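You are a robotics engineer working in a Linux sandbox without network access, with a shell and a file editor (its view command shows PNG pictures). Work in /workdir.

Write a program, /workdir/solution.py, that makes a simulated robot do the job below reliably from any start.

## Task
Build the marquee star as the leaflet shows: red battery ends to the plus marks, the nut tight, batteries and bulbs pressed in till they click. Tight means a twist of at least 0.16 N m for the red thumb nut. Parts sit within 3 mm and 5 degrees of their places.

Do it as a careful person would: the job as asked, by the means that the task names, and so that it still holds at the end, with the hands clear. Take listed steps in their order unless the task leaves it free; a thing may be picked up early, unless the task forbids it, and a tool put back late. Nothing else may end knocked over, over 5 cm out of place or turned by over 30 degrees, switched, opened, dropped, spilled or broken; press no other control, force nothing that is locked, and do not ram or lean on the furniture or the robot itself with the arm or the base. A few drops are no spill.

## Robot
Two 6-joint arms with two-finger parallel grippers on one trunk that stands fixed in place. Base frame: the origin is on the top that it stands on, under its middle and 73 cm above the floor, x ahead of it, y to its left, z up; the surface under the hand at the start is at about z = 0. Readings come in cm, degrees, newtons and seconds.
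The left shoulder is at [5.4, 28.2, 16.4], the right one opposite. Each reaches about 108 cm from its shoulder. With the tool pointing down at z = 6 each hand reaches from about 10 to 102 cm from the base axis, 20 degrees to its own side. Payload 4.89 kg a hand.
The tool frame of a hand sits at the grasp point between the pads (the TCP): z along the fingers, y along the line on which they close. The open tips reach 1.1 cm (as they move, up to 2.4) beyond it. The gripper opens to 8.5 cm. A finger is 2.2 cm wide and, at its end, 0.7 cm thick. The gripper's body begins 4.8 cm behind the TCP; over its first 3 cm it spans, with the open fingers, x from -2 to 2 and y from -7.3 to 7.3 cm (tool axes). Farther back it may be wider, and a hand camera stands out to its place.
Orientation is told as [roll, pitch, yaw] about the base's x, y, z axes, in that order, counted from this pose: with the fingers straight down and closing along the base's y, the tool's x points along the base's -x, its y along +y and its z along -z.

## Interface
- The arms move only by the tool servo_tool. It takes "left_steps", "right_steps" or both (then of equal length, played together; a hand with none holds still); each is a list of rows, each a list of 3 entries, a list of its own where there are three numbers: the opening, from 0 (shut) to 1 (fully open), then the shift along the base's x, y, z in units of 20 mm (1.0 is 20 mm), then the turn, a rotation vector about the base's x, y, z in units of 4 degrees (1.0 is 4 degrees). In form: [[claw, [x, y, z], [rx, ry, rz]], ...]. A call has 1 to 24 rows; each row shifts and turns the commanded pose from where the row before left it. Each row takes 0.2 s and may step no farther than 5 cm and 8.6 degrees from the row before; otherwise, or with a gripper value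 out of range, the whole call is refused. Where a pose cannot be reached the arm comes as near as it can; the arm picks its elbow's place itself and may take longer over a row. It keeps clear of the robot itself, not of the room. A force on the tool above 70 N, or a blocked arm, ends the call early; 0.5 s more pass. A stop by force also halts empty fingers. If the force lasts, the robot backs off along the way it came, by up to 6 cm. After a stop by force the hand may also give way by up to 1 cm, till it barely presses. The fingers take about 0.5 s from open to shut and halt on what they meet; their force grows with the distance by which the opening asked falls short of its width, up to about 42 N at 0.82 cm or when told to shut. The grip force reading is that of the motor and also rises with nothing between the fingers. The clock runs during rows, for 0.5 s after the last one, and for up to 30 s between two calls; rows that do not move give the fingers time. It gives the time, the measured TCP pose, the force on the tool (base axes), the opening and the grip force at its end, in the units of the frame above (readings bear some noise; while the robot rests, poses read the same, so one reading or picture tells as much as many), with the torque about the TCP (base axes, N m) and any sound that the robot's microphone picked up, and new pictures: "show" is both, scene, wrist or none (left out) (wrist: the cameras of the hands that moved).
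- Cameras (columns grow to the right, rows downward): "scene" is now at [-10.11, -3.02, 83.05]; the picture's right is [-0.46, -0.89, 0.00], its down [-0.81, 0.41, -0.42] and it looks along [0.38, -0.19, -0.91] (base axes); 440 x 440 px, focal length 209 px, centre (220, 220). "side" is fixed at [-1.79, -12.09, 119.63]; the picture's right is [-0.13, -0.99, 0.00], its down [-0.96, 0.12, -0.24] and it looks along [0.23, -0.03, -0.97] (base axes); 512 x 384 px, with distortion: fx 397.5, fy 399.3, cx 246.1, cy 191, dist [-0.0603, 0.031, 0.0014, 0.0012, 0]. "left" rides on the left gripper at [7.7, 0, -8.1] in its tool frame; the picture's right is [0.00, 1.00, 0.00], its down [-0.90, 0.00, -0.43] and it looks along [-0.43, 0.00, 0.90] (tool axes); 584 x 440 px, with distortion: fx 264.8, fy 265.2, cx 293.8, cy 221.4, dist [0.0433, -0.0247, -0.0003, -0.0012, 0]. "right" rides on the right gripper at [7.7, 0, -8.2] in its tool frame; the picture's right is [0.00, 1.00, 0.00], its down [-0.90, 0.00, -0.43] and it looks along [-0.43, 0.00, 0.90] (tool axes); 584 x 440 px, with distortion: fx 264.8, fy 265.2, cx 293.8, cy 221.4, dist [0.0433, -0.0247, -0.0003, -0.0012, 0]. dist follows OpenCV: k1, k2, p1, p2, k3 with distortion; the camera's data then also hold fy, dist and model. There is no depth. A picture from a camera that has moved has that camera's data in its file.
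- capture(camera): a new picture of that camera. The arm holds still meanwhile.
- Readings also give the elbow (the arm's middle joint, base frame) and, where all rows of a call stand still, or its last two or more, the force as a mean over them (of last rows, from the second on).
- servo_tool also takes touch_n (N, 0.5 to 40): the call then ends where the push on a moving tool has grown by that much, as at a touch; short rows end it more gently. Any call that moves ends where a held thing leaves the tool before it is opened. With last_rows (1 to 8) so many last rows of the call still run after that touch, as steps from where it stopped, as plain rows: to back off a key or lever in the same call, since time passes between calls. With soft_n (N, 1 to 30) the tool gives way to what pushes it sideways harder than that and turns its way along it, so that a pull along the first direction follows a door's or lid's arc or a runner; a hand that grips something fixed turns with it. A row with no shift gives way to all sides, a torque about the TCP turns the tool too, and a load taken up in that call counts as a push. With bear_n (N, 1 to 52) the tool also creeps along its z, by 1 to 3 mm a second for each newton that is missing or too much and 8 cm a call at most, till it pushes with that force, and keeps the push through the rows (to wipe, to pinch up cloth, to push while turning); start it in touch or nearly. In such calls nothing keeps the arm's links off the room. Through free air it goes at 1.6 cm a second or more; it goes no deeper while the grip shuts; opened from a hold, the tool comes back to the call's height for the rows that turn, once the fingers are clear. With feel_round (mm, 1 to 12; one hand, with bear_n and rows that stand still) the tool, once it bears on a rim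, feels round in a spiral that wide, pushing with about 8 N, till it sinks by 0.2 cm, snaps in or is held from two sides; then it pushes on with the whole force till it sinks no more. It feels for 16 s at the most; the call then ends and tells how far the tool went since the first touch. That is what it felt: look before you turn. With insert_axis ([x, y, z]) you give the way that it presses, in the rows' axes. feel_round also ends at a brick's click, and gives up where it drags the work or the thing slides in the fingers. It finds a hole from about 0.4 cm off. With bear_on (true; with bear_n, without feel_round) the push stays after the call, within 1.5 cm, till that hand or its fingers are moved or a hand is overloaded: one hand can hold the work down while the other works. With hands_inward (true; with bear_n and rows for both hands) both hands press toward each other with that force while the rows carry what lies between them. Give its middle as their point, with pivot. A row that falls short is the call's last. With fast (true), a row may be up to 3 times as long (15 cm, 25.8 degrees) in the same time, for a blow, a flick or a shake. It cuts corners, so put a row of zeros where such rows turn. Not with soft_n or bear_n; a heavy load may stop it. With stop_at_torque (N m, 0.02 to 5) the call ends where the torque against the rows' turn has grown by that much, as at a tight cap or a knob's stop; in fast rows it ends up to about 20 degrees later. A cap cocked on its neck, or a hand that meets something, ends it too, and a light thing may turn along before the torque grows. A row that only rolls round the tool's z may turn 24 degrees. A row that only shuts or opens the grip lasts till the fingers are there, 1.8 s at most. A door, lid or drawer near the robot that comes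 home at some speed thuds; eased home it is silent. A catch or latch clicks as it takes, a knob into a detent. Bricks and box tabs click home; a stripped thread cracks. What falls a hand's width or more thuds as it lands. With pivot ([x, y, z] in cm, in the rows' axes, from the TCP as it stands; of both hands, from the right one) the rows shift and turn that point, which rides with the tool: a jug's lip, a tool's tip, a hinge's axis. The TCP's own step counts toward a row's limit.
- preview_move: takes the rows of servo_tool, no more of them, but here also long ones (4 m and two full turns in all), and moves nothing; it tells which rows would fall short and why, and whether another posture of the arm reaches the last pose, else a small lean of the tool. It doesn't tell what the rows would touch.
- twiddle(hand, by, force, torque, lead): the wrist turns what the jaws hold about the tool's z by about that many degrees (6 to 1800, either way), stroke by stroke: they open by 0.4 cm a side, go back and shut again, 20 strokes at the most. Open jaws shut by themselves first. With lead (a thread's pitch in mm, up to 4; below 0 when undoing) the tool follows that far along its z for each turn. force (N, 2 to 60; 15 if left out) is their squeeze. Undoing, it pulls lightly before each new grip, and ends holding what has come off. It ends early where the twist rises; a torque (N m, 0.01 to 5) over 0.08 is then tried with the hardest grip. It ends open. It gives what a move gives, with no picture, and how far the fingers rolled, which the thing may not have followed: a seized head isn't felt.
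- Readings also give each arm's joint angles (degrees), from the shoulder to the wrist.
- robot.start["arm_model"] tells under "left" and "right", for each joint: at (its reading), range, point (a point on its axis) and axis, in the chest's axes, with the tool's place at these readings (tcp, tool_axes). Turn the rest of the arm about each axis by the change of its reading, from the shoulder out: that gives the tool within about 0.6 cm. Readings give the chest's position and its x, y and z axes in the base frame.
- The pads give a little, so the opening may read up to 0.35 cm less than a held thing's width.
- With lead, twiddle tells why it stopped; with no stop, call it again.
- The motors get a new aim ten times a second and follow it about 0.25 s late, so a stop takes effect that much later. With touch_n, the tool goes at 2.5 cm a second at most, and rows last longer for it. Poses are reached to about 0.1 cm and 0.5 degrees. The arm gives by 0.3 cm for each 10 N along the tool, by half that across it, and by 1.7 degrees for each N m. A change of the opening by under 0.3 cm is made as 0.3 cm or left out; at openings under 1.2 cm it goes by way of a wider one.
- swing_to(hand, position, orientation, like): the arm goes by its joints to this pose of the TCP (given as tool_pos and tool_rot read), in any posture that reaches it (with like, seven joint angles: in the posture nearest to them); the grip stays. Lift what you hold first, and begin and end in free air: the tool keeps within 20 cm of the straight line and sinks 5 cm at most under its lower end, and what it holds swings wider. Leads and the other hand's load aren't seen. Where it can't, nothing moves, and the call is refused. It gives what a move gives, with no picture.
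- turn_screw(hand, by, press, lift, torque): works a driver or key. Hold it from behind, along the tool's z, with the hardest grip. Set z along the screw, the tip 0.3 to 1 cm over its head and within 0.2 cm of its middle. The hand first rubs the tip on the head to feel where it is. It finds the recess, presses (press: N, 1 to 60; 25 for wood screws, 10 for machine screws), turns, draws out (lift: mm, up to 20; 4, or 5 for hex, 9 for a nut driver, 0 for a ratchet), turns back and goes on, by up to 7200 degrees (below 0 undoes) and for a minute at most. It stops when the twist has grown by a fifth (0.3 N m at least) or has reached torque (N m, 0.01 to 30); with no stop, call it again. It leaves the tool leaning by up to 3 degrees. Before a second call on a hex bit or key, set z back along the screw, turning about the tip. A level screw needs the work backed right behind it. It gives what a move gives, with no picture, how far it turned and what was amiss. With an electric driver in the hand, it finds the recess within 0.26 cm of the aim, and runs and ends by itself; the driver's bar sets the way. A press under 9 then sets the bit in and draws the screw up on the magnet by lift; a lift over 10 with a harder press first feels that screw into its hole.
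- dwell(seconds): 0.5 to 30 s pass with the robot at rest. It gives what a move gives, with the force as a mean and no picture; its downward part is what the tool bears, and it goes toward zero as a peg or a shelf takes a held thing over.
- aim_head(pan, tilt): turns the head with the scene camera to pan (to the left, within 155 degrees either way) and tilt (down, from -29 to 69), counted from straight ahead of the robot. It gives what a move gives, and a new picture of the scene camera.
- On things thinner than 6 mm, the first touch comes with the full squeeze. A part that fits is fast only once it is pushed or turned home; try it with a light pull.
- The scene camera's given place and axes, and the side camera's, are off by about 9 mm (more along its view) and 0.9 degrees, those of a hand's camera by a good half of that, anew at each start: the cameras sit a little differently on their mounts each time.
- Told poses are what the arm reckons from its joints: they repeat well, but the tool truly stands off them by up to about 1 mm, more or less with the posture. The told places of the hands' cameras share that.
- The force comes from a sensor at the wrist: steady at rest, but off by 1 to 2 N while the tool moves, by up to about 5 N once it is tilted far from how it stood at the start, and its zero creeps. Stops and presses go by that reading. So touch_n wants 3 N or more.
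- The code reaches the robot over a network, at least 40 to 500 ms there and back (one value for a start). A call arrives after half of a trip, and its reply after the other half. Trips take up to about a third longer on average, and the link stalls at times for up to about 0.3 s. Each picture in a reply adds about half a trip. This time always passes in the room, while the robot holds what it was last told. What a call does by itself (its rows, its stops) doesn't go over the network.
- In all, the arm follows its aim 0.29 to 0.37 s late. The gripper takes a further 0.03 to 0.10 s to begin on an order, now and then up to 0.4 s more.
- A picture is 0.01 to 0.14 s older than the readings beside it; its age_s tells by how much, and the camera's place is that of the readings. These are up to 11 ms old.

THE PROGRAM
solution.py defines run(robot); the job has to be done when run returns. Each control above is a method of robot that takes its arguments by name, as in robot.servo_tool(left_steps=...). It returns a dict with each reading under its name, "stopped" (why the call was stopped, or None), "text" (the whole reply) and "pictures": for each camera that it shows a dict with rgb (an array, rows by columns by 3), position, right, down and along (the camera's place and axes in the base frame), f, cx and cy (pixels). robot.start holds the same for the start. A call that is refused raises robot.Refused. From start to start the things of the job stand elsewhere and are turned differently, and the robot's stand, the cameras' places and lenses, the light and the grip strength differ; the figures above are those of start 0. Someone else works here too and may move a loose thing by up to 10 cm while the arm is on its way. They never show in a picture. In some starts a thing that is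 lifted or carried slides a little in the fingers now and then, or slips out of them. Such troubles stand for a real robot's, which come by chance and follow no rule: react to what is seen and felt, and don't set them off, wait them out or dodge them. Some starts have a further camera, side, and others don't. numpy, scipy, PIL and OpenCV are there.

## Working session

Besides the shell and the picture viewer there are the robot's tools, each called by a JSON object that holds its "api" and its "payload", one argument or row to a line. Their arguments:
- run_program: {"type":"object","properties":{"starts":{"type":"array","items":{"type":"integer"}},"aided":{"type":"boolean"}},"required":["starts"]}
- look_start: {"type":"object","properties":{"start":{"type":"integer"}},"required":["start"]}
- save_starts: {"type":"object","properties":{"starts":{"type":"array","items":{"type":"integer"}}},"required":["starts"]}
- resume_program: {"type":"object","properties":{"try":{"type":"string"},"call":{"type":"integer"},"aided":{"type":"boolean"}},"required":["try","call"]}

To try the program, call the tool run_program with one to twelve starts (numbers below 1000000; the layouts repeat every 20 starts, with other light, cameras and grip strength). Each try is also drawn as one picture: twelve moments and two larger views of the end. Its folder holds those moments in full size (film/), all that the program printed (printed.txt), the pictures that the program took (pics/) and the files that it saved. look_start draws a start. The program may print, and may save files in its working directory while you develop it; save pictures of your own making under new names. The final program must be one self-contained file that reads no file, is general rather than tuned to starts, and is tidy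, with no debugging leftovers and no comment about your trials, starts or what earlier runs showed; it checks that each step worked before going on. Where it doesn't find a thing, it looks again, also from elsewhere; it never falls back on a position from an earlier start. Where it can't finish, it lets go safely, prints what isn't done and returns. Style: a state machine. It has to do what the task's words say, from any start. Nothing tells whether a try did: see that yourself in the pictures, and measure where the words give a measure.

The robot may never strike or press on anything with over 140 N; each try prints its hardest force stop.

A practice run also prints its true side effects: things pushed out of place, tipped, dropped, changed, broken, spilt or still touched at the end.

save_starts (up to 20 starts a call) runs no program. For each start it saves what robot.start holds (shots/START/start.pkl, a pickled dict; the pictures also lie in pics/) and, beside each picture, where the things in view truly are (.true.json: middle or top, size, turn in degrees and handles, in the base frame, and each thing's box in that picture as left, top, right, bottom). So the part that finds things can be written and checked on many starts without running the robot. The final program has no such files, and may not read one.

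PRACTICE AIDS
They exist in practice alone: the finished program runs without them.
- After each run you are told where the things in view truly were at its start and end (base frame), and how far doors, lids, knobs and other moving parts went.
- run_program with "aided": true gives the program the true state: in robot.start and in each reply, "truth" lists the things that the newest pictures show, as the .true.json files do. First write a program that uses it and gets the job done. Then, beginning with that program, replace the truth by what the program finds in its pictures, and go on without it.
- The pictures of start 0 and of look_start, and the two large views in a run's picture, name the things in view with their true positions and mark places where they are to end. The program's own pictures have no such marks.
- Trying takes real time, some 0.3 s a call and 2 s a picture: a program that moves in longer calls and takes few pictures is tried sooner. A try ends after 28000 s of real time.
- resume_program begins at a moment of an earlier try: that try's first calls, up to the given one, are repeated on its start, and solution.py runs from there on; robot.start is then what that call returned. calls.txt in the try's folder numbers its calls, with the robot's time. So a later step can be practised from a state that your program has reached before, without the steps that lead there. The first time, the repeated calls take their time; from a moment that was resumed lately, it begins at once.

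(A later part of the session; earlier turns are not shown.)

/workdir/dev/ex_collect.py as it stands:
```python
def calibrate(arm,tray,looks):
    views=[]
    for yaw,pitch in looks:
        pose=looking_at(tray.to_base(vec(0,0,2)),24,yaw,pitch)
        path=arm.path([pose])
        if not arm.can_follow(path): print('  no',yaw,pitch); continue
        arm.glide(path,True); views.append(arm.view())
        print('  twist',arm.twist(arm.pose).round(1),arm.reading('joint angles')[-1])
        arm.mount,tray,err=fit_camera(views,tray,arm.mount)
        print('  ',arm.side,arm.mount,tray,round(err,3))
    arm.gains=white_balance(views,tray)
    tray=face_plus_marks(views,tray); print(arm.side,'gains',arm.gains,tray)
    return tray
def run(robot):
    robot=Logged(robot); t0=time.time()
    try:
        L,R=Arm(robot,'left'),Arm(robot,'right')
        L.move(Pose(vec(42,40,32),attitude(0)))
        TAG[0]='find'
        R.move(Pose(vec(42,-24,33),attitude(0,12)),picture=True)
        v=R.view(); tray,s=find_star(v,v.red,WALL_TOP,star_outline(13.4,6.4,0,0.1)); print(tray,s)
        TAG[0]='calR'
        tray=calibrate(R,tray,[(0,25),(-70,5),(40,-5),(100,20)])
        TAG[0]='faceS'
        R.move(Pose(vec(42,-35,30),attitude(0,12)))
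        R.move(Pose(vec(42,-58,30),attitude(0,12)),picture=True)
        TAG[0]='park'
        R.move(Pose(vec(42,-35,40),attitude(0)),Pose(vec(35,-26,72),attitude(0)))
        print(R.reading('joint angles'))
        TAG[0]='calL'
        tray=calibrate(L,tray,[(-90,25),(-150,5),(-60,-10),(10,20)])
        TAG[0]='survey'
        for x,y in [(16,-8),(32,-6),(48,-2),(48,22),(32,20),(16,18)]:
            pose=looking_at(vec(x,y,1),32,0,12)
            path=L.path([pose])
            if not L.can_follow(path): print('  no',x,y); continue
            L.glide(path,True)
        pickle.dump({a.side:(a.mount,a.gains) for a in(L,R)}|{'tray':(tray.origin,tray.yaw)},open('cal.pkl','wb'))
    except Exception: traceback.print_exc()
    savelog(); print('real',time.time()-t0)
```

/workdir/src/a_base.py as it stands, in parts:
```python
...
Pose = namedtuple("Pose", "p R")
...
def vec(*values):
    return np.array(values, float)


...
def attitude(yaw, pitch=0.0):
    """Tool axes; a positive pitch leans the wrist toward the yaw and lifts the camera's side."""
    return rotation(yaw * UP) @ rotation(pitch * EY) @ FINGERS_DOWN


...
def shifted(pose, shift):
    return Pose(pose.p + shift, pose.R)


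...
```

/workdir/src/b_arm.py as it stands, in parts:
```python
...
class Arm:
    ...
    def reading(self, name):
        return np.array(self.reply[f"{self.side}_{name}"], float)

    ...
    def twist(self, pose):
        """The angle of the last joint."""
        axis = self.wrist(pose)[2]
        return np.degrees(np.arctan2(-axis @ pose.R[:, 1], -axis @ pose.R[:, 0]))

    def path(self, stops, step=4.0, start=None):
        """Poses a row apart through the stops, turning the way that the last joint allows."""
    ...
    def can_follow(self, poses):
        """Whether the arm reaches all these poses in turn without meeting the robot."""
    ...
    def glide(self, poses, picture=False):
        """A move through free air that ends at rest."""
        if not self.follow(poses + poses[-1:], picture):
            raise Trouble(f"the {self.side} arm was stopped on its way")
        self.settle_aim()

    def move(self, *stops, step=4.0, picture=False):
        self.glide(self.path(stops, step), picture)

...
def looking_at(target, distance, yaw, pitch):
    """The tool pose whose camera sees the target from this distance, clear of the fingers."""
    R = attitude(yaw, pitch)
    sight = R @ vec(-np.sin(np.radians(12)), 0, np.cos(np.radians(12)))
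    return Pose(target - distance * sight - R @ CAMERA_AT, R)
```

{"api": "run_program", "payload": {
  "starts": [8],
  "aided": true
}}

```text
start 8: the program ran to its end; ended at 46 s after 272 calls; force stops 0; side effects: none; picture: runs/008_start8/film.png
truly, at the start (base frame, cm): battery keeper middle [20.2, 5.5, 1.9], turned -90.0 degrees; star face middle [24.9, -64.4, 1.8], turned 95.0 degrees; glitter rosette middle [45.9, 8.2, 1.4], turned 87.0 degrees; teal battery middle [28.4, 3.2, 1.6], turned 154.0 degrees; teal battery middle [14.9, 2.9, 1.6], turned -92.0 degrees; red thumb nut middle [38.2, 1.5, 1.6], turned 20.0 degrees; red bulb middle [37.6, -7.0, 1.8], turned 37.0 degrees; red bulb middle [22.5, 14.2, 0.9], turned 85.0 degrees; red bulb middle [47.5, -6.8, 1.8], turned 63.0 degrees; red bulb middle [14.1, -1.4, 1.3], turned 120.0 degrees; red bulb middle [41.2, -10.1, 1.8], turned -62.0 degrees; gold bulb middle [36.7, 10.8, 1.3], turned 136.0 degrees; gold bulb middle [44.4, -2.7, 1.8], turned 26.0 degrees; gold bulb middle [44.1, 2.8, 1.8], turned -28.0 degrees; gold bulb middle [29.7, 13.9, 0.9], turned 58.0 degrees; gold bulb middle [13.1, -15.3, 0.9], turned -159.0 degrees
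truly, at the end (base frame, cm): battery keeper middle [20.2, 5.5, 1.9], turned -90.0 degrees; star face middle [24.9, -64.4, 1.8], turned 95.0 degrees; glitter rosette middle [45.9, 8.2, 1.4], turned 87.0 degrees; teal battery middle [28.4, 3.2, 1.6], turned 154.0 degrees; teal battery middle [14.9, 2.9, 1.6], turned -92.0 degrees; red thumb nut middle [38.2, 1.5, 1.6], turned 20.0 degrees; red bulb middle [37.6, -7.0, 1.8], turned 37.0 degrees; red bulb middle [22.5, 14.2, 0.9], turned 85.0 degrees; red bulb middle [47.5, -6.8, 1.8], turned 63.0 degrees; red bulb middle [14.1, -1.4, 1.3], turned 120.0 degrees; red bulb middle [41.2, -10.1, 1.8], turned -62.0 degrees; gold bulb middle [36.7, 10.8, 1.3], turned 136.0 degrees; gold bulb middle [44.4, -2.7, 1.8], turned 26.0 degrees; gold bulb middle [44.1, 2.8, 1.8], turned -28.0 degrees; gold bulb middle [29.7, 13.9, 0.9], turned 58.0 degrees; gold bulb middle [13.1, -15.3, 0.9], turned -159.0 degrees
(35, -27, 62) [  3.1 -10.5   0.   55.   44.6  90.    3.1] [ -1.81 -41.7   58.21]
[ 20.51 -26.22   3.3 ] ....xx.xx.x  .....xxxxxx  
[ 20.51 -37.38   3.3 ] ....xxxxx.x  x....xxxxxx  
[ 23.63 -35.12   3.3 ] ...........  x.....xxxxx  
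[ 13.  -15.   -1.5] ........xxx  xxxxxx.....  
(38, -24, 85) [ 20.9 -21.7   0.   65.6 112.2 109.4   7.6] [ -8.9  -47.02  55.89]
[ 20.51 -26.22   3.3 ] ...........  .......xxx.  
[ 20.51 -37.38   3.3 ] ....xx.xx.x  x....xxxxxx  
[ 23.63 -35.12   3.3 ] ...........  x......xxxx  
[ 13.  -15.   -1.5] ...........  xxxxx......  
(36, -12, 88) [ 28.2 -17.9   0.   62.8 120.   92.9   1. ] [ -5.81 -47.49  56.9 ]
[ 20.51 -26.22   3.3 ] ...........  .......xxx.  
[ 20.51 -37.38   3.3 ] ....xx.xx.x  x....xxxxxx  
[ 23.63 -35.12   3.3 ] ...........  x......xxxx  
[ 13.  -15.   -1.5] ...........  xxxxx......  
real 44.346723556518555
```

```bash
cd /workdir; python3 - <<'E'
s=open('dev/ex_collect.py').read()
s=s.replace("R.move(Pose(vec(42,-35,40),attitude(0)),Pose(vec(35,-26,72),attitude(0)))","R.move(Pose(vec(38,-27,55),attitude(0)),Pose(vec(38,-24,85),attitude(0,-70)))")
s=s.replace("        TAG[0]='survey'\n","        TAG[0]='survey'; seen={}\n")
s=s.replace("            L.glide(path,True)\n        pickle","""            L.glide(path,True)
            for t in robot.truth: seen[(t['name'],tuple(t['centre']))]=t
        things=[t for t in seen.values() if 'face' not in t['name']]
        bulbs=sorted([t for t in things if 'bulb' in t['name']],key=lambda t:(t['tilt']==78,abs(t['centre'][0]-33)+abs(t['centre'][1]-8)))[:4]
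        L.opening=4
        for k,t in enumerate(sorted([t for t in things if 'bulb' not in t['name'] and 'keeper' not in t['name']]+bulbs,key=lambda t:t['centre'][0])):
            TAG[0]=f'close{k}'
            for yaw in ([-30,-70,-110] if t['centre'][0]>25 else [-70,-110]):
                pose=looking_at(vec(*t['centre']),19,yaw,12)
                stops=[shifted(pose,s*4.5*pose.R[:,1]) for s in (1,-1)]
                if L.can_follow(L.path(stops)):
                    for s in stops: L.move(s,picture=True)
                    break
        pickle""")
s=s.replace("        print('  twist',arm.twist(arm.pose).round(1),arm.reading('joint angles')[-1])\n","").replace("        print('  ',arm.side,arm.mount,tray,round(err,3))\n","").replace("print(arm.side,'gains',arm.gains,tray)","print(arm.side,len(views),'mount',arm.mount,'gains',arm.gains,tray.origin,round(tray.yaw,2),round(err,3))").replace("print(tray,s)","print(round(s,2))").replace("        print(R.reading('joint angles'))\n","")
open('dev/ex_collect.py','w').write(s)
E
cat src/a_base.py src/b_arm.py src/c_view.py dev/logtail.py dev/ex_collect.py > solution.py
```

```text
(no output)
```

{"api": "run_program", "payload": {
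  "starts": [0,1,2,3,5,6,7,8,11,13,15,18],
  "aided": true
}}

```text
start 0: the program ran to its end; ended at 101 s after 56 calls; force stops 0; side effects: marquee leaflet is still touched; picture: runs/009_start0/film.png
truly, at the start (base frame, cm): battery keeper middle [20.2, 10.5, 1.9], turned -90.0 degrees; star face middle [24.4, -63.1, 1.8], turned 93.0 degrees; glitter rosette middle [47.9, 1.5, 1.4], turned -110.0 degrees; teal battery middle [38.0, -10.6, 1.6], turned 167.0 degrees; teal battery middle [22.5, 20.5, 0.7], turned -47.0 degrees; red thumb nut middle [45.6, 14.0, 1.6], turned -40.0 degrees; red bulb middle [11.2, -3.7, 0.9], turned -80.0 degrees; red bulb middle [22.1, 0.9, 1.8], turned 172.0 degrees; red bulb middle [23.2, -3.2, 1.8], turned 99.0 degrees; red bulb middle [40.1, 6.1, 1.8], turned 25.0 degrees; red bulb middle [10.4, -0.3, 0.9], turned 39.0 degrees; gold bulb middle [37.5, -4.9, 1.8], turned -113.0 degrees; gold bulb middle [25.4, 16.7, 0.9], turned 161.0 degrees; gold bulb middle [35.5, 22.7, 0.9], turned -175.0 degrees; gold bulb middle [18.5, 6.2, 1.8], turned 144.0 degrees; gold bulb middle [34.8, 11.5, 1.8], turned 174.0 degrees
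truly, at the end (base frame, cm): battery keeper middle [20.2, 10.5, 1.9], turned -90.0 degrees; star face middle [24.4, -63.1, 1.8], turned 93.0 degrees; glitter rosette middle [47.9, 1.5, 1.4], turned -110.0 degrees; teal battery middle [38.0, -10.6, 1.6], turned 167.0 degrees; teal battery middle [22.5, 20.5, 0.7], turned -47.0 degrees; red thumb nut middle [45.6, 14.0, 1.6], turned -40.0 degrees; red bulb middle [11.2, -3.7, 0.9], turned -80.0 degrees; red bulb middle [22.1, 0.9, 1.8], turned 173.0 degrees; red bulb middle [23.2, -3.2, 1.8], turned 98.0 degrees; red bulb middle [40.1, 6.1, 1.8], turned 26.0 degrees; red bulb middle [10.4, -0.3, 0.9], turned 39.0 degrees; gold bulb middle [37.5, -4.9, 1.8], turned -113.0 degrees; gold bulb middle [25.4, 16.7, 0.9], turned 161.0 degrees; gold bulb middle [35.5, 22.7, 0.9], turned -175.0 degrees; gold bulb middle [18.5, 6.2, 1.8], turned 144.0 degrees; gold bulb middle [34.8, 11.5, 1.8], turned 174.0 degrees
0.87
right 4 mount [ 0.2   0.21  0.71 -0.51 -0.17  0.21] gains [1.   0.99 1.01] [ 28.16 -27.14  -0.04] 0.21 0.072
  no -90 25
left 3 mount [ 0.26  0.07 -0.56 -0.14 -0.09 -0.61] gains [1.   0.99 1.01] [ 28.14 -26.97  -0.03] -0.53 0.072
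real 82.56011056900024

start 1: the program ran to its end; ended at 86 s after 57 calls; force stops 0; side effects: none; picture: runs/009_start1/film.png
truly, at the start (base frame, cm): battery keeper middle [25.2, 15.5, 1.9], turned -90.0 degrees; star face middle [30.8, -59.7, 1.8], turned -117.0 degrees; glitter rosette middle [44.3, -3.0, 1.4], turned 54.0 degrees; teal battery middle [22.1, 28.9, 0.7], turned -139.0 degrees; teal battery middle [48.5, 28.6, 0.7], turned -9.0 degrees; red thumb nut middle [53.4, 13.9, 1.6], turned -112.0 degrees; red bulb middle [17.0, 7.2, 0.9], turned -158.0 degrees; red bulb middle [31.5, 28.2, 0.9], turned 155.0 degrees; red bulb middle [50.9, 2.9, 1.8], turned 138.0 degrees; red bulb middle [49.4, 17.6, 1.8], turned 55.0 degrees; red bulb middle [19.2, -2.7, 1.6], turned -150.0 degrees; gold bulb middle [29.6, -2.6, 1.8], turned 157.0 degrees; gold bulb middle [39.9, 23.0, 0.9], turned 118.0 degrees; gold bulb middle [31.7, 22.7, 0.9], turned 103.0 degrees; gold bulb middle [24.9, 2.9, 1.8], turned 75.0 degrees; gold bulb middle [23.4, 20.4, 1.6], turned 69.0 degrees
truly, at the end (base frame, cm): battery keeper middle [25.2, 15.5, 1.9], turned -90.0 degrees; star face middle [30.8, -59.7, 1.8], turned -117.0 degrees; glitter rosette middle [44.3, -3.0, 1.4], turned 54.0 degrees; teal battery middle [22.1, 28.9, 0.7], turned -139.0 degrees; teal battery middle [48.5, 28.6, 0.7], turned -9.0 degrees; red thumb nut middle [53.4, 13.9, 1.6], turned -112.0 degrees; red bulb middle [17.0, 7.2, 0.9], turned -158.0 degrees; red bulb middle [31.5, 28.2, 0.9], turned 155.0 degrees; red bulb middle [50.9, 2.9, 1.8], turned 138.0 degrees; red bulb middle [49.4, 17.6, 1.8], turned 55.0 degrees; red bulb middle [19.2, -2.7,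 1.6], turned -150.0 degrees; gold bulb middle [29.6, -2.6, 1.8], turned 157.0 degrees; gold bulb middle [39.9, 23.0, 0.9], turned 118.0 degrees; gold bulb middle [31.7, 22.7, 0.9], turned 103.0 degrees; gold bulb middle [24.9, 2.9, 1.8], turned 75.0 degrees; gold bulb middle [23.4, 20.4, 1.6], turned 69.0 degrees
0.94
right 4 mount [-0.19  0.56 -0.93 -0.37 -0.23 -0.25] gains [0.99 0.99 1.02] [ 33.34 -22.     0.01] -0.09 0.102
left 4 mount [ 0.05  0.18  0.23 -0.07  0.18  0.15] gains [1.02 0.99 1.  ] [ 33.14 -22.05   0.  ] -0.02 0.084
real 72.76206278800964

start 2: the program ran to its end; ended at 92 s after 56 calls; force stops 0; side effects: marquee leaflet is still touched; picture: runs/009_start2/film.png
truly, at the start (base frame, cm): battery keeper middle [25.2, 5.5, 1.9], turned -90.0 degrees; star face middle [25.4, -65.4, 1.8], turned 40.0 degrees; glitter rosette middle [52.1, -3.3, 1.4], turned 136.0 degrees; teal battery middle [43.1, -1.0, 1.6], turned -77.0 degrees; teal battery middle [34.1, 9.5, 1.6], turned 171.0 degrees; red thumb nut middle [43.2, 18.2, 0.7], turned 179.0 degrees; red bulb middle [35.8, 3.6, 1.8], turned 169.0 degrees; red bulb middle [21.6, 15.2, 0.9], turned 15.0 degrees; red bulb middle [17.1, -0.4, 0.9], turned 150.0 degrees; red bulb middle [49.2, -9.8, 1.8], turned 94.0 degrees; red bulb middle [53.8, 6.2, 1.8], turned 65.0 degrees; gold bulb middle [30.3, -6.2, 1.8], turned 140.0 degrees; gold bulb middle [34.5, 16.0, 0.9], turned 109.0 degrees; gold bulb middle [42.7, -11.9, 1.8], turned 45.0 degrees; gold bulb middle [19.2, -18.9, 1.3], turned 127.0 degrees; gold bulb middle [43.0, 13.9, 0.9], turned 129.0 degrees
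truly, at the end (base frame, cm): battery keeper middle [25.2, 5.5, 1.9], turned -90.0 degrees; star face middle [25.4, -65.4, 1.8], turned 40.0 degrees; glitter rosette middle [52.1, -3.3, 1.4], turned 136.0 degrees; teal battery middle [43.1, -1.0, 1.6], turned -77.0 degrees; teal battery middle [34.1, 9.5, 1.6], turned 171.0 degrees; red thumb nut middle [43.2, 18.2, 0.7], turned 179.0 degrees; red bulb middle [35.8, 3.6, 1.8], turned 170.0 degrees; red bulb middle [21.6, 15.2, 0.9], turned 15.0 degrees; red bulb middle [17.1, -0.4, 0.9], turned 150.0 degrees; red bulb middle [49.2, -9.8, 1.8], turned 93.0 degrees; red bulb middle [53.8, 6.2, 1.8], turned 66.0 degrees; gold bulb middle [30.2, -6.2, 1.8], turned 141.0 degrees; gold bulb middle [34.5, 16.0, 0.9], turned 109.0 degrees; gold bulb middle [42.7, -11.9, 1.8], turned 45.0 degrees; gold bulb middle [19.2, -18.9, 1.3], turned 127.0 degrees; gold bulb middle [43.0, 13.9, 0.9], turned 129.0 degrees
0.9
right 4 mount [ 0.37  0.19  0.62 -0.62  0.24 -0.5 ] gains [1.   0.98 1.02] [ 33.3  -32.1   -0.02] 0.42 0.113
  no -90 25
left 3 mount [ 0.17  0.24 -0.75  0.25 -0.23  0.07] gains [0.99 0.98 1.03] [ 33.22 -32.04   0.02] 0.26 0.108
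real 79.59379744529724

start 3: the program ran to its end; ended at 113 s after 56 calls; force stops 0; side effects: none; picture: runs/009_start3/film.png
truly, at the start (base frame, cm): battery keeper middle [25.2, 5.5, 1.9], turned -90.0 degrees; star face middle [25.3, -63.4, 1.8], turned -112.0 degrees; glitter rosette middle [49.1, -3.5, 1.4], turned 131.0 degrees; teal battery middle [32.8, 17.0, 0.7], turned -159.0 degrees; teal battery middle [26.0, -6.4, 1.6], turned 76.0 degrees; red thumb nut middle [52.6, 5.9, 1.6], turned 165.0 degrees; red bulb middle [15.7, -10.9, 0.9], turned -135.0 degrees; red bulb middle [27.5, 0.6, 1.8], turned 128.0 degrees; red bulb middle [18.8, -1.5, 1.5], turned 153.0 degrees; red bulb middle [35.7, 12.2, 0.9], turned 57.0 degrees; red bulb middle [49.1, 15.8, 0.9], turned -84.0 degrees; gold bulb middle [25.7, 14.1, 0.9], turned 60.0 degrees; gold bulb middle [35.0, -9.4, 1.8], turned 149.0 degrees; gold bulb middle [48.7, -15.7, 1.8], turned -81.0 degrees; gold bulb middle [42.8, -13.1, 1.8], turned 105.0 degrees; gold bulb middle [43.6, 10.7, 1.3], turned 43.0 degrees
truly, at the end (base frame, cm): battery keeper middle [25.2, 5.5, 1.9], turned -90.0 degrees; star face middle [25.3, -63.4, 1.8], turned -112.0 degrees; glitter rosette middle [49.1, -3.5, 1.4], turned 131.0 degrees; teal battery middle [32.8, 17.0, 0.7], turned -159.0 degrees; teal battery middle [26.0, -6.4, 1.6], turned 76.0 degrees; red thumb nut middle [52.6, 5.9, 1.6], turned 165.0 degrees; red bulb middle [15.7, -10.9, 0.9], turned -135.0 degrees; red bulb middle [27.5, 0.6, 1.8], turned 128.0 degrees; red bulb middle [18.8, -1.5, 1.5], turned 153.0 degrees; red bulb middle [35.7, 12.2, 0.9], turned 57.0 degrees; red bulb middle [49.1, 15.8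, 0.9], turned -84.0 degrees; gold bulb middle [25.7, 14.1, 0.9], turned 60.0 degrees; gold bulb middle [35.0, -9.4, 1.8], turned 149.0 degrees; gold bulb middle [48.7, -15.7, 1.8], turned -81.0 degrees; gold bulb middle [42.8, -13.1, 1.8], turned 105.0 degrees; gold bulb middle [43.6, 10.7, 1.3], turned 43.0 degrees
0.92
right 4 mount [-0.08  0.3  -0.98 -0.3   0.28 -0.09] gains [1. 1. 1.] [ 33.24 -32.17  -0.01] -0.32 0.078
  no -90 25
left 3 mount [ 0.13 -0.42 -0.67  0.65 -0.23 -0.02] gains [1. 1. 1.] [ 33.19 -32.03   0.02] -0.1 0.096
real 83.33435034751892

start 5: the program ran to its end; ended at 92 s after 57 calls; force stops 0; side effects: none; picture: runs/009_start5/film.png
truly, at the start (base frame, cm): battery keeper middle [25.2, 25.5, 1.9], turned -90.0 degrees; star face middle [29.4, -48.5, 1.8], turned 106.0 degrees; glitter rosette middle [40.3, 11.4, 1.4], turned -177.0 degrees; teal battery middle [18.5, 17.9, 1.3], turned 164.0 degrees; teal battery middle [15.0, 0.2, 0.7], turned 57.0 degrees; red thumb nut middle [28.2, 11.1, 1.6], turned 54.0 degrees; red bulb middle [27.1, 29.9, 1.8], turned 99.0 degrees; red bulb middle [43.4, 35.2, 0.9], turned -174.0 degrees; red bulb middle [36.5, 23.6, 1.8], turned 169.0 degrees; red bulb middle [47.5, 8.5, 1.8], turned 55.0 degrees; red bulb middle [46.6, 28.8, 1.8], turned 135.0 degrees; gold bulb middle [31.0, 33.3, 0.9], turned -82.0 degrees; gold bulb middle [49.8, 31.1, 1.2], turned 125.0 degrees; gold bulb middle [41.8, 27.5, 1.8], turned -84.0 degrees; gold bulb middle [52.7, 16.5, 1.8], turned -98.0 degrees; gold bulb middle [21.6, 10.6, 1.8], turned -119.0 degrees
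truly, at the end (base frame, cm): battery keeper middle [25.2, 25.5, 1.9], turned -90.0 degrees; star face middle [29.4, -48.5, 1.8], turned 106.0 degrees; glitter rosette middle [40.3, 11.4, 1.4], turned -177.0 degrees; teal battery middle [18.5, 17.9, 1.3], turned 164.0 degrees; teal battery middle [15.0, 0.2, 0.7], turned 57.0 degrees; red thumb nut middle [28.2, 11.1, 1.6], turned 54.0 degrees; red bulb middle [27.1, 29.9, 1.8], turned 99.0 degrees; red bulb middle [43.4, 35.2, 0.9], turned -174.0 degrees; red bulb middle [36.5, 23.6, 1.8], turned 169.0 degrees; red bulb middle [47.5, 8.5, 1.8], turned 55.0 degrees; red bulb middle [46.6, 28.8, 1.8], turned 135.0 degrees; gold bulb middle [31.0, 33.3, 0.9], turned -82.0 degrees; gold bulb middle [49.8, 31.1, 1.2], turned 125.0 degrees; gold bulb middle [41.8, 27.5, 1.8], turned -84.0 degrees; gold bulb middle [52.7, 16.5, 1.8], turned -98.0 degrees; gold bulb middle [21.6, 10.6, 1.8], turned -119.0 degrees
0.89
right 4 mount [-0.2   0.44  0.51  0.01 -0.16  0.29] gains [0.94 0.99 1.08] [ 33.3  -11.93   0.02] -0.35 0.126
left 4 mount [-0.08 -0.15 -1.33 -0.23  0.18  0.43] gains [0.92 1.01 1.09] [ 33.   -12.02  -0.07] -0.02 0.104
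real 77.48580169677734

start 6: the program ran to its end; ended at 83 s after 56 calls; force stops 0; side effects: none; picture: runs/009_start6/film.png
truly, at the start (base frame, cm): battery keeper middle [25.2, 5.5, 1.9], turned -90.0 degrees; star face middle [24.4, -61.5, 1.8], turned -7.0 degrees; glitter rosette middle [45.4, 19.6, 0.5], turned -154.0 degrees; teal battery middle [29.1, 19.2, 0.7], turned -179.0 degrees; teal battery middle [36.2, -0.6, 1.6], turned 12.0 degrees; red thumb nut middle [41.4, 7.9, 1.6], turned 89.0 degrees; red bulb middle [36.6, 3.9, 1.8], turned 51.0 degrees; red bulb middle [23.7, -15.0, 1.8], turned 151.0 degrees; red bulb middle [45.0, -0.5, 1.8], turned -13.0 degrees; red bulb middle [20.4, 10.9, 1.5], turned 58.0 degrees; red bulb middle [53.2, -4.5, 1.8], turned -163.0 degrees; gold bulb middle [43.8, -11.5, 1.8], turned -61.0 degrees; gold bulb middle [33.8, -5.8, 1.8], turned 88.0 degrees; gold bulb middle [46.2, 13.8, 0.9], turned 88.0 degrees; gold bulb middle [49.5, -7.4, 1.8], turned 19.0 degrees; gold bulb middle [23.2, 10.7, 1.3], turned 162.0 degrees
truly, at the end (base frame, cm): battery keeper middle [25.2, 5.5, 1.9], turned -90.0 degrees; star face middle [24.4, -61.5, 1.8], turned -7.0 degrees; glitter rosette middle [45.4, 19.6, 0.5], turned -154.0 degrees; teal battery middle [29.1, 19.2, 0.7], turned -179.0 degrees; teal battery middle [36.2, -0.6, 1.6], turned 12.0 degrees; red thumb nut middle [41.4, 7.9, 1.6], turned 89.0 degrees; red bulb middle [36.6, 3.9, 1.8], turned 51.0 degrees; red bulb middle [23.7, -15.0, 1.8], turned 151.0 degrees; red bulb middle [45.0, -0.5, 1.8], turned -13.0 degrees; red bulb middle [20.4, 10.9, 1.5], turned 58.0 degrees; red bulb middle [53.2, -4.5, 1.8], turned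 -163.0 degrees; gold bulb middle [43.8, -11.5, 1.8], turned -61.0 degrees; gold bulb middle [33.8, -5.8, 1.8], turned 88.0 degrees; gold bulb middle [46.2, 13.8, 0.9], turned 88.0 degrees; gold bulb middle [49.5, -7.4, 1.8], turned 19.0 degrees; gold bulb middle [23.2, 10.7, 1.3], turned 162.0 degrees
0.9
right 4 mount [ 0.31  0.09 -0.43 -0.05  0.09 -0.01] gains [0.97 1.   1.03] [ 33.38 -31.97  -0.02] -0.05 0.081
  no -90 25
left 3 mount [ 0.41  0.14 -0.04 -0.25 -0.09 -0.06] gains [1.   0.99 1.  ] [ 33.15 -32.05   0.02] 0.11 0.061
real 70.267409324646

start 7: the program ran to its end; ended at 91 s after 57 calls; force stops 0; side effects: none; picture: runs/009_start7/film.png
truly, at the start (base frame, cm): battery keeper middle [25.2, 15.5, 1.9], turned -90.0 degrees; star face middle [27.7, -59.2, 1.8], turned 169.0 degrees; glitter rosette middle [45.9, 28.6, 0.5], turned -157.0 degrees; teal battery middle [17.3, -2.4, 0.7], turned -40.0 degrees; teal battery middle [38.6, 22.3, 1.1], turned 101.0 degrees; red thumb nut middle [31.5, 3.3, 1.6], turned -47.0 degrees; red bulb middle [17.9, 10.8, 0.9], turned -177.0 degrees; red bulb middle [49.3, 12.6, 1.8], turned 46.0 degrees; red bulb middle [43.3, -3.6, 1.8], turned 177.0 degrees; red bulb middle [23.9, 25.7, 0.9], turned 139.0 degrees; red bulb middle [26.3, 4.9, 1.8], turned 128.0 degrees; gold bulb middle [50.0, 1.9, 1.8], turned 151.0 degrees; gold bulb middle [30.7, 24.3, 0.9], turned 146.0 degrees; gold bulb middle [30.7, 9.1, 1.8], turned -22.0 degrees; gold bulb middle [34.6, -4.5, 1.8], turned 150.0 degrees; gold bulb middle [19.0, 6.2, 1.3], turned 130.0 degrees
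truly, at the end (base frame, cm): battery keeper middle [25.2, 15.5, 1.9], turned -90.0 degrees; star face middle [27.7, -59.2, 1.8], turned 169.0 degrees; glitter rosette middle [45.9, 28.6, 0.5], turned -157.0 degrees; teal battery middle [17.3, -2.4, 0.7], turned -40.0 degrees; teal battery middle [38.6, 22.3, 1.1], turned 101.0 degrees; red thumb nut middle [31.5, 3.3, 1.6], turned -47.0 degrees; red bulb middle [17.9, 10.8, 0.9], turned -177.0 degrees; red bulb middle [49.3, 12.6, 1.8], turned 46.0 degrees; red bulb middle [43.3, -3.6, 1.8], turned 177.0 degrees; red bulb middle [23.9, 25.7, 0.9], turned 139.0 degrees; red bulb middle [26.3, 4.9, 1.8], turned 128.0 degrees; gold bulb middle [50.0, 1.9, 1.8], turned 151.0 degrees; gold bulb middle [30.7, 24.3, 0.9], turned 146.0 degrees; gold bulb middle [30.7, 9.1, 1.8], turned -22.0 degrees; gold bulb middle [34.6, -4.5, 1.8], turned 150.0 degrees; gold bulb middle [19.0, 6.2, 1.3], turned 130.0 degrees
0.94
right 4 mount [ 0.31 -0.26  0.18 -0.42  0.11  0.07] gains [0.98 1.   1.03] [ 33.04 -22.02   0.  ] -0.09 0.081
left 4 mount [-0.07 -0.1   0.7   0.21 -0.08 -0.01] gains [1.02 0.98 1.  ] [ 33.23 -21.9   -0.02] -0.06 0.085
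real 76.57357811927795

start 8: the program ran to its end; ended at 84 s after 56 calls; force stops 0; side effects: none; picture: runs/009_start8/film.png
truly, at the start (base frame, cm): battery keeper middle [20.2, 5.5, 1.9], turned -90.0 degrees; star face middle [24.9, -64.4, 1.8], turned 95.0 degrees; glitter rosette middle [45.9, 8.2, 1.4], turned 87.0 degrees; teal battery middle [28.4, 3.2, 1.6], turned 154.0 degrees; teal battery middle [14.9, 2.9, 1.6], turned -92.0 degrees; red thumb nut middle [38.2, 1.5, 1.6], turned 20.0 degrees; red bulb middle [37.6, -7.0, 1.8], turned 37.0 degrees; red bulb middle [22.5, 14.2, 0.9], turned 85.0 degrees; red bulb middle [47.5, -6.8, 1.8], turned 63.0 degrees; red bulb middle [14.1, -1.4, 1.3], turned 120.0 degrees; red bulb middle [41.2, -10.1, 1.8], turned -62.0 degrees; gold bulb middle [36.7, 10.8, 1.3], turned 136.0 degrees; gold bulb middle [44.4, -2.7, 1.8], turned 26.0 degrees; gold bulb middle [44.1, 2.8, 1.8], turned -28.0 degrees; gold bulb middle [29.7, 13.9, 0.9], turned 58.0 degrees; gold bulb middle [13.1, -15.3, 0.9], turned -159.0 degrees
truly, at the end (base frame, cm): battery keeper middle [20.2, 5.5, 1.9], turned -90.0 degrees; star face middle [24.9, -64.4, 1.8], turned 95.0 degrees; glitter rosette middle [45.9, 8.2, 1.4], turned 87.0 degrees; teal battery middle [28.4, 3.2, 1.6], turned 154.0 degrees; teal battery middle [14.9, 2.9, 1.6], turned -92.0 degrees; red thumb nut middle [38.2, 1.5, 1.6], turned 20.0 degrees; red bulb middle [37.6, -7.0, 1.8], turned 37.0 degrees; red bulb middle [22.5, 14.2, 0.9], turned 85.0 degrees; red bulb middle [47.5, -6.8, 1.8], turned 63.0 degrees; red bulb middle [14.1, -1.4, 1.3], turned 120.0 degrees; red bulb middle [41.2, -10.1, 1.8], turned -62.0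 degrees; gold bulb middle [36.7, 10.8, 1.3], turned 136.0 degrees; gold bulb middle [44.4, -2.7, 1.8], turned 26.0 degrees; gold bulb middle [44.1, 2.8, 1.8], turned -28.0 degrees; gold bulb middle [29.7, 13.9, 0.9], turned 58.0 degrees; gold bulb middle [13.1, -15.3, 0.9], turned -159.0 degrees
0.91
right 4 mount [-0.14 -0.12 -1.2   0.49 -0.22 -0.23] gains [0.96 0.98 1.06] [ 28.26 -31.86   0.02] 0.17 0.099
  no -90 25
left 3 mount [ 0.44  0.51 -0.47 -0.21  0.22 -0.08] gains [0.96 0.99 1.05] [ 28.25 -32.    -0.02] 0.25 0.084
real 72.8777973651886

start 11: the program ran to its end; ended at 86 s after 57 calls; force stops 0; side effects: none; picture: runs/009_start11/film.png
truly, at the start (base frame, cm): battery keeper middle [25.2, 15.5, 1.9], turned -90.0 degrees; star face middle [29.1, -56.3, 1.8], turned 114.0 degrees; glitter rosette middle [41.5, 28.5, 0.5], turned 168.0 degrees; teal battery middle [19.9, 2.7, 1.6], turned 64.0 degrees; teal battery middle [27.0, 0.1, 1.6], turned 72.0 degrees; red thumb nut middle [30.6, 20.9, 0.9], turned 102.0 degrees; red bulb middle [37.6, 22.1, 0.9], turned 47.0 degrees; red bulb middle [47.7, 16.5, 1.8], turned -154.0 degrees; red bulb middle [42.8, 13.4, 1.8], turned -47.0 degrees; red bulb middle [48.7, -0.2, 1.8], turned -112.0 degrees; red bulb middle [33.1, 10.1, 1.8], turned 3.0 degrees; gold bulb middle [29.0, 26.4, 0.9], turned 84.0 degrees; gold bulb middle [22.4, 20.7, 1.3], turned 127.0 degrees; gold bulb middle [44.1, 7.1, 1.8], turned -79.0 degrees; gold bulb middle [43.9, 1.7, 1.8], turned -122.0 degrees; gold bulb middle [32.6, 15.7, 1.8], turned 152.0 degrees
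truly, at the end (base frame, cm): battery keeper middle [25.2, 15.5, 1.9], turned -90.0 degrees; star face middle [29.1, -56.3, 1.8], turned 114.0 degrees; glitter rosette middle [41.5, 28.5, 0.5], turned 168.0 degrees; teal battery middle [19.9, 2.7, 1.6], turned 64.0 degrees; teal battery middle [27.0, 0.1, 1.6], turned 72.0 degrees; red thumb nut middle [30.6, 20.9, 0.9], turned 102.0 degrees; red bulb middle [37.6, 22.1, 0.9], turned 47.0 degrees; red bulb middle [47.7, 16.5, 1.8], turned -154.0 degrees; red bulb middle [42.8, 13.4, 1.8], turned -47.0 degrees; red bulb middle [48.7, -0.2, 1.8], turned -112.0 degrees; red bulb middle [33.1, 10.1, 1.8], turned 3.0 degrees; gold bulb middle [29.0, 26.4, 0.9], turned 84.0 degrees; gold bulb middle [22.4, 20.7, 1.3], turned 127.0 degrees; gold bulb middle [44.1, 7.1, 1.8], turned -79.0 degrees; gold bulb middle [43.9, 1.7, 1.8], turned -122.0 degrees; gold bulb middle [32.6, 15.7, 1.8], turned 152.0 degrees
0.93
right 4 mount [ 0.29  0.17 -0.06 -0.06 -0.36 -0.27] gains [0.96 1.   1.04] [ 33.13 -22.08  -0.02] -0.45 0.088
left 4 mount [ 0.27  0.35  0.32 -0.43 -0.06  0.05] gains [0.98 0.98 1.03] [ 33.17 -21.83  -0.05] 0.08 0.159
real 75.78711605072021

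start 13: the program ran to its end; ended at 100 s after 57 calls; force stops 0; side effects: none; picture: runs/009_start13/film.png
truly, at the start (base frame, cm): battery keeper middle [25.2, 15.5, 1.9], turned -90.0 degrees; star face middle [31.9, -55.0, 1.8], turned -54.0 degrees; glitter rosette middle [34.2, 11.0, 1.4], turned 91.0 degrees; teal battery middle [18.7, -3.2, 1.3], turned -1.0 degrees; teal battery middle [47.8, -4.5, 1.6], turned -170.0 degrees; red thumb nut middle [48.1, 1.0, 1.6], turned -163.0 degrees; red bulb middle [22.8, 9.7, 1.8], turned 147.0 degrees; red bulb middle [45.6, 21.3, 0.9], turned 99.0 degrees; red bulb middle [33.9, -1.0, 1.8], turned 169.0 degrees; red bulb middle [52.7, 15.3, 1.8], turned 93.0 degrees; red bulb middle [26.7, -2.5, 1.8], turned 110.0 degrees; gold bulb middle [18.7, 5.3, 0.9], turned 170.0 degrees; gold bulb middle [40.7, 12.4, 1.8], turned -137.0 degrees; gold bulb middle [43.5, 8.1, 1.8], turned -146.0 degrees; gold bulb middle [29.5, 20.8, 1.3], turned 133.0 degrees; gold bulb middle [23.4, 20.5, 1.3], turned 92.0 degrees
truly, at the end (base frame, cm): battery keeper middle [25.2, 15.5, 1.9], turned -90.0 degrees; star face middle [31.9, -55.0, 1.8], turned -54.0 degrees; glitter rosette middle [34.2, 11.0, 1.4], turned 91.0 degrees; teal battery middle [18.7, -3.2, 1.3], turned -1.0 degrees; teal battery middle [47.8, -4.5, 1.6], turned -170.0 degrees; red thumb nut middle [48.1, 1.0, 1.6], turned -163.0 degrees; red bulb middle [22.8, 9.7, 1.8], turned 147.0 degrees; red bulb middle [45.6, 21.3, 0.9], turned 99.0 degrees; red bulb middle [33.9, -1.0, 1.8], turned 169.0 degrees; red bulb middle [52.7, 15.3, 1.8], turned 93.0 degrees; red bulb middle [26.7, -2.5, 1.8], turned 110.0 degrees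; gold bulb middle [18.7, 5.3, 0.9], turned 170.0 degrees; gold bulb middle [40.7, 12.4, 1.8], turned -137.0 degrees; gold bulb middle [43.5, 8.1, 1.8], turned -146.0 degrees; gold bulb middle [29.5, 20.8, 1.3], turned 133.0 degrees; gold bulb middle [23.4, 20.5, 1.3], turned 92.0 degrees
0.93
right 4 mount [-0.24 -0.61 -0.26 -0.05 -0.08  0.22] gains [1.01 0.98 1.  ] [ 33.06 -22.1    0.02] 0.15 0.095
left 4 mount [ 0.01  0.43 -0.53 -0.   -0.36 -0.23] gains [1.01 0.98 1.01] [ 33.27 -21.87  -0.02] 0.17 0.076
real 85.96437001228333

start 15: the program ran to its end; ended at 93 s after 57 calls; force stops 0; side effects: none; picture: runs/009_start15/film.png
truly, at the start (base frame, cm): battery keeper middle [25.2, 15.5, 1.9], turned -90.0 degrees; star face middle [27.8, -50.8, 1.8], turned -89.0 degrees; glitter rosette middle [45.5, -2.6, 1.4], turned -178.0 degrees; teal battery middle [26.8, 8.0, 1.6], turned -103.0 degrees; teal battery middle [41.5, 25.3, 0.7], turned 67.0 degrees; red thumb nut middle [52.4, 12.4, 1.6], turned 157.0 degrees; red bulb middle [42.4, 14.7, 1.8], turned -19.0 degrees; red bulb middle [28.5, 20.7, 1.3], turned 103.0 degrees; red bulb middle [53.1, 3.3, 1.8], turned 143.0 degrees; red bulb middle [33.7, 6.5, 1.8], turned -57.0 degrees; red bulb middle [46.7, 7.2, 1.8], turned -40.0 degrees; gold bulb middle [19.2, 2.5, 1.3], turned -128.0 degrees; gold bulb middle [53.6, 22.0, 0.9], turned 54.0 degrees; gold bulb middle [19.4, 19.3, 1.7], turned -146.0 degrees; gold bulb middle [19.6, 23.4, 0.9], turned 140.0 degrees; gold bulb middle [34.8, 18.8, 1.8], turned 49.0 degrees
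truly, at the end (base frame, cm): battery keeper middle [25.2, 15.5, 1.9], turned -90.0 degrees; star face middle [27.8, -50.8, 1.8], turned -89.0 degrees; glitter rosette middle [45.5, -2.6, 1.4], turned -178.0 degrees; teal battery middle [26.8, 8.0, 1.6], turned -103.0 degrees; teal battery middle [41.5, 25.3, 0.7], turned 67.0 degrees; red thumb nut middle [52.4, 12.4, 1.6], turned 157.0 degrees; red bulb middle [42.4, 14.7, 1.8], turned -19.0 degrees; red bulb middle [28.5, 20.7, 1.3], turned 103.0 degrees; red bulb middle [53.1, 3.3, 1.8], turned 143.0 degrees; red bulb middle [33.7, 6.5, 1.8], turned -57.0 degrees; red bulb middle [46.7, 7.2, 1.8], turned -40.0 degrees; gold bulb middle [19.2, 2.5, 1.3], turned -128.0 degrees; gold bulb middle [53.6, 22.0, 0.9], turned 54.0 degrees; gold bulb middle [19.4, 19.3, 1.7], turned -146.0 degrees; gold bulb middle [19.6, 23.4, 0.9], turned 140.0 degrees; gold bulb middle [34.8, 18.8, 1.8], turned 49.0 degrees
0.95
right 4 mount [-0.13  0.01 -0.1  -0.37  0.45 -0.12] gains [1. 1. 1.] [ 33.04 -22.07  -0.01] 0.5 0.123
left 4 mount [ 0.24  0.21  0.33 -0.23  0.24 -0.08] gains [0.98 1.   1.03] [ 33.25 -21.86  -0.02] -0.18 0.113
real 76.7003755569458

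start 18: the program ran to its end; ended at 81 s after 56 calls; force stops 0; side effects: none; picture: runs/009_start18/film.png
truly, at the start (base frame, cm): battery keeper middle [25.2, 10.5, 1.9], turned -90.0 degrees; star face middle [27.2, -58.1, 1.8], turned 15.0 degrees; glitter rosette middle [44.1, -9.4, 1.4], turned -99.0 degrees; teal battery middle [19.9, 14.7, 1.6], turned -98.0 degrees; teal battery middle [42.5, 4.3, 1.6], turned 20.0 degrees; red thumb nut middle [18.9, -4.3, 1.0], turned -71.0 degrees; red bulb middle [36.2, 4.7, 1.8], turned -80.0 degrees; red bulb middle [29.9, 20.5, 0.9], turned 51.0 degrees; red bulb middle [51.1, -1.8, 1.8], turned 170.0 degrees; red bulb middle [33.7, -0.6, 1.8], turned -41.0 degrees; red bulb middle [27.5, -8.0, 1.8], turned -124.0 degrees; gold bulb middle [52.4, 3.7, 1.8], turned 48.0 degrees; gold bulb middle [31.0, 16.1, 1.2], turned 59.0 degrees; gold bulb middle [29.3, -3.1, 1.8], turned -136.0 degrees; gold bulb middle [39.0, 19.6, 0.9], turned 9.0 degrees; gold bulb middle [48.0, -0.1, 1.8], turned -19.0 degrees
truly, at the end (base frame, cm): battery keeper middle [25.2, 10.5, 1.9], turned -90.0 degrees; star face middle [27.2, -58.1, 1.8], turned 15.0 degrees; glitter rosette middle [44.1, -9.4, 1.4], turned -99.0 degrees; teal battery middle [19.9, 14.7, 1.6], turned -98.0 degrees; teal battery middle [42.5, 4.3, 1.6], turned 20.0 degrees; red thumb nut middle [18.9, -4.3, 1.0], turned -71.0 degrees; red bulb middle [36.2, 4.7, 1.8], turned -80.0 degrees; red bulb middle [29.9, 20.5, 0.9], turned 51.0 degrees; red bulb middle [51.1, -1.8, 1.8], turned 170.0 degrees; red bulb middle [33.7, -0.6, 1.8], turned -41.0 degrees; red bulb middle [27.5, -8.0, 1.8], turned -124.0 degrees; gold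 bulb middle [52.4, 3.7, 1.8], turned 48.0 degrees; gold bulb middle [31.0, 16.1, 1.2], turned 59.0 degrees; gold bulb middle [29.3, -3.1, 1.8], turned -136.0 degrees; gold bulb middle [39.0, 19.6, 0.9], turned 9.0 degrees; gold bulb middle [48.0, -0.1, 1.8], turned -19.0 degrees
0.94
right 4 mount [ 0.32  0.44 -0.88 -0.28  0.2  -0.64] gains [0.96 0.99 1.05] [ 33.15 -26.9   -0.  ] 0.42 0.122
  no -90 25
left 3 mount [-0.39  0.17 -0.75  0.79 -0.23 -0.36] gains [0.96 0.99 1.05] [ 33.3  -27.07   0.07] -0.3 0.092
real 70.11434698104858
```

```bash
cd /workdir; df -h . | tail -1; ls runs
```

```text
/dev/vda        252G  1.7G   80G   3% /
002_start1
003_start0
004_start0
005_start0
006_start8
007_start8
008_start8
009_start0
009_start1
009_start11
009_start13
009_start15
009_start18
009_start2
009_start3
009_start5
009_start6
009_start7
009_start8
```

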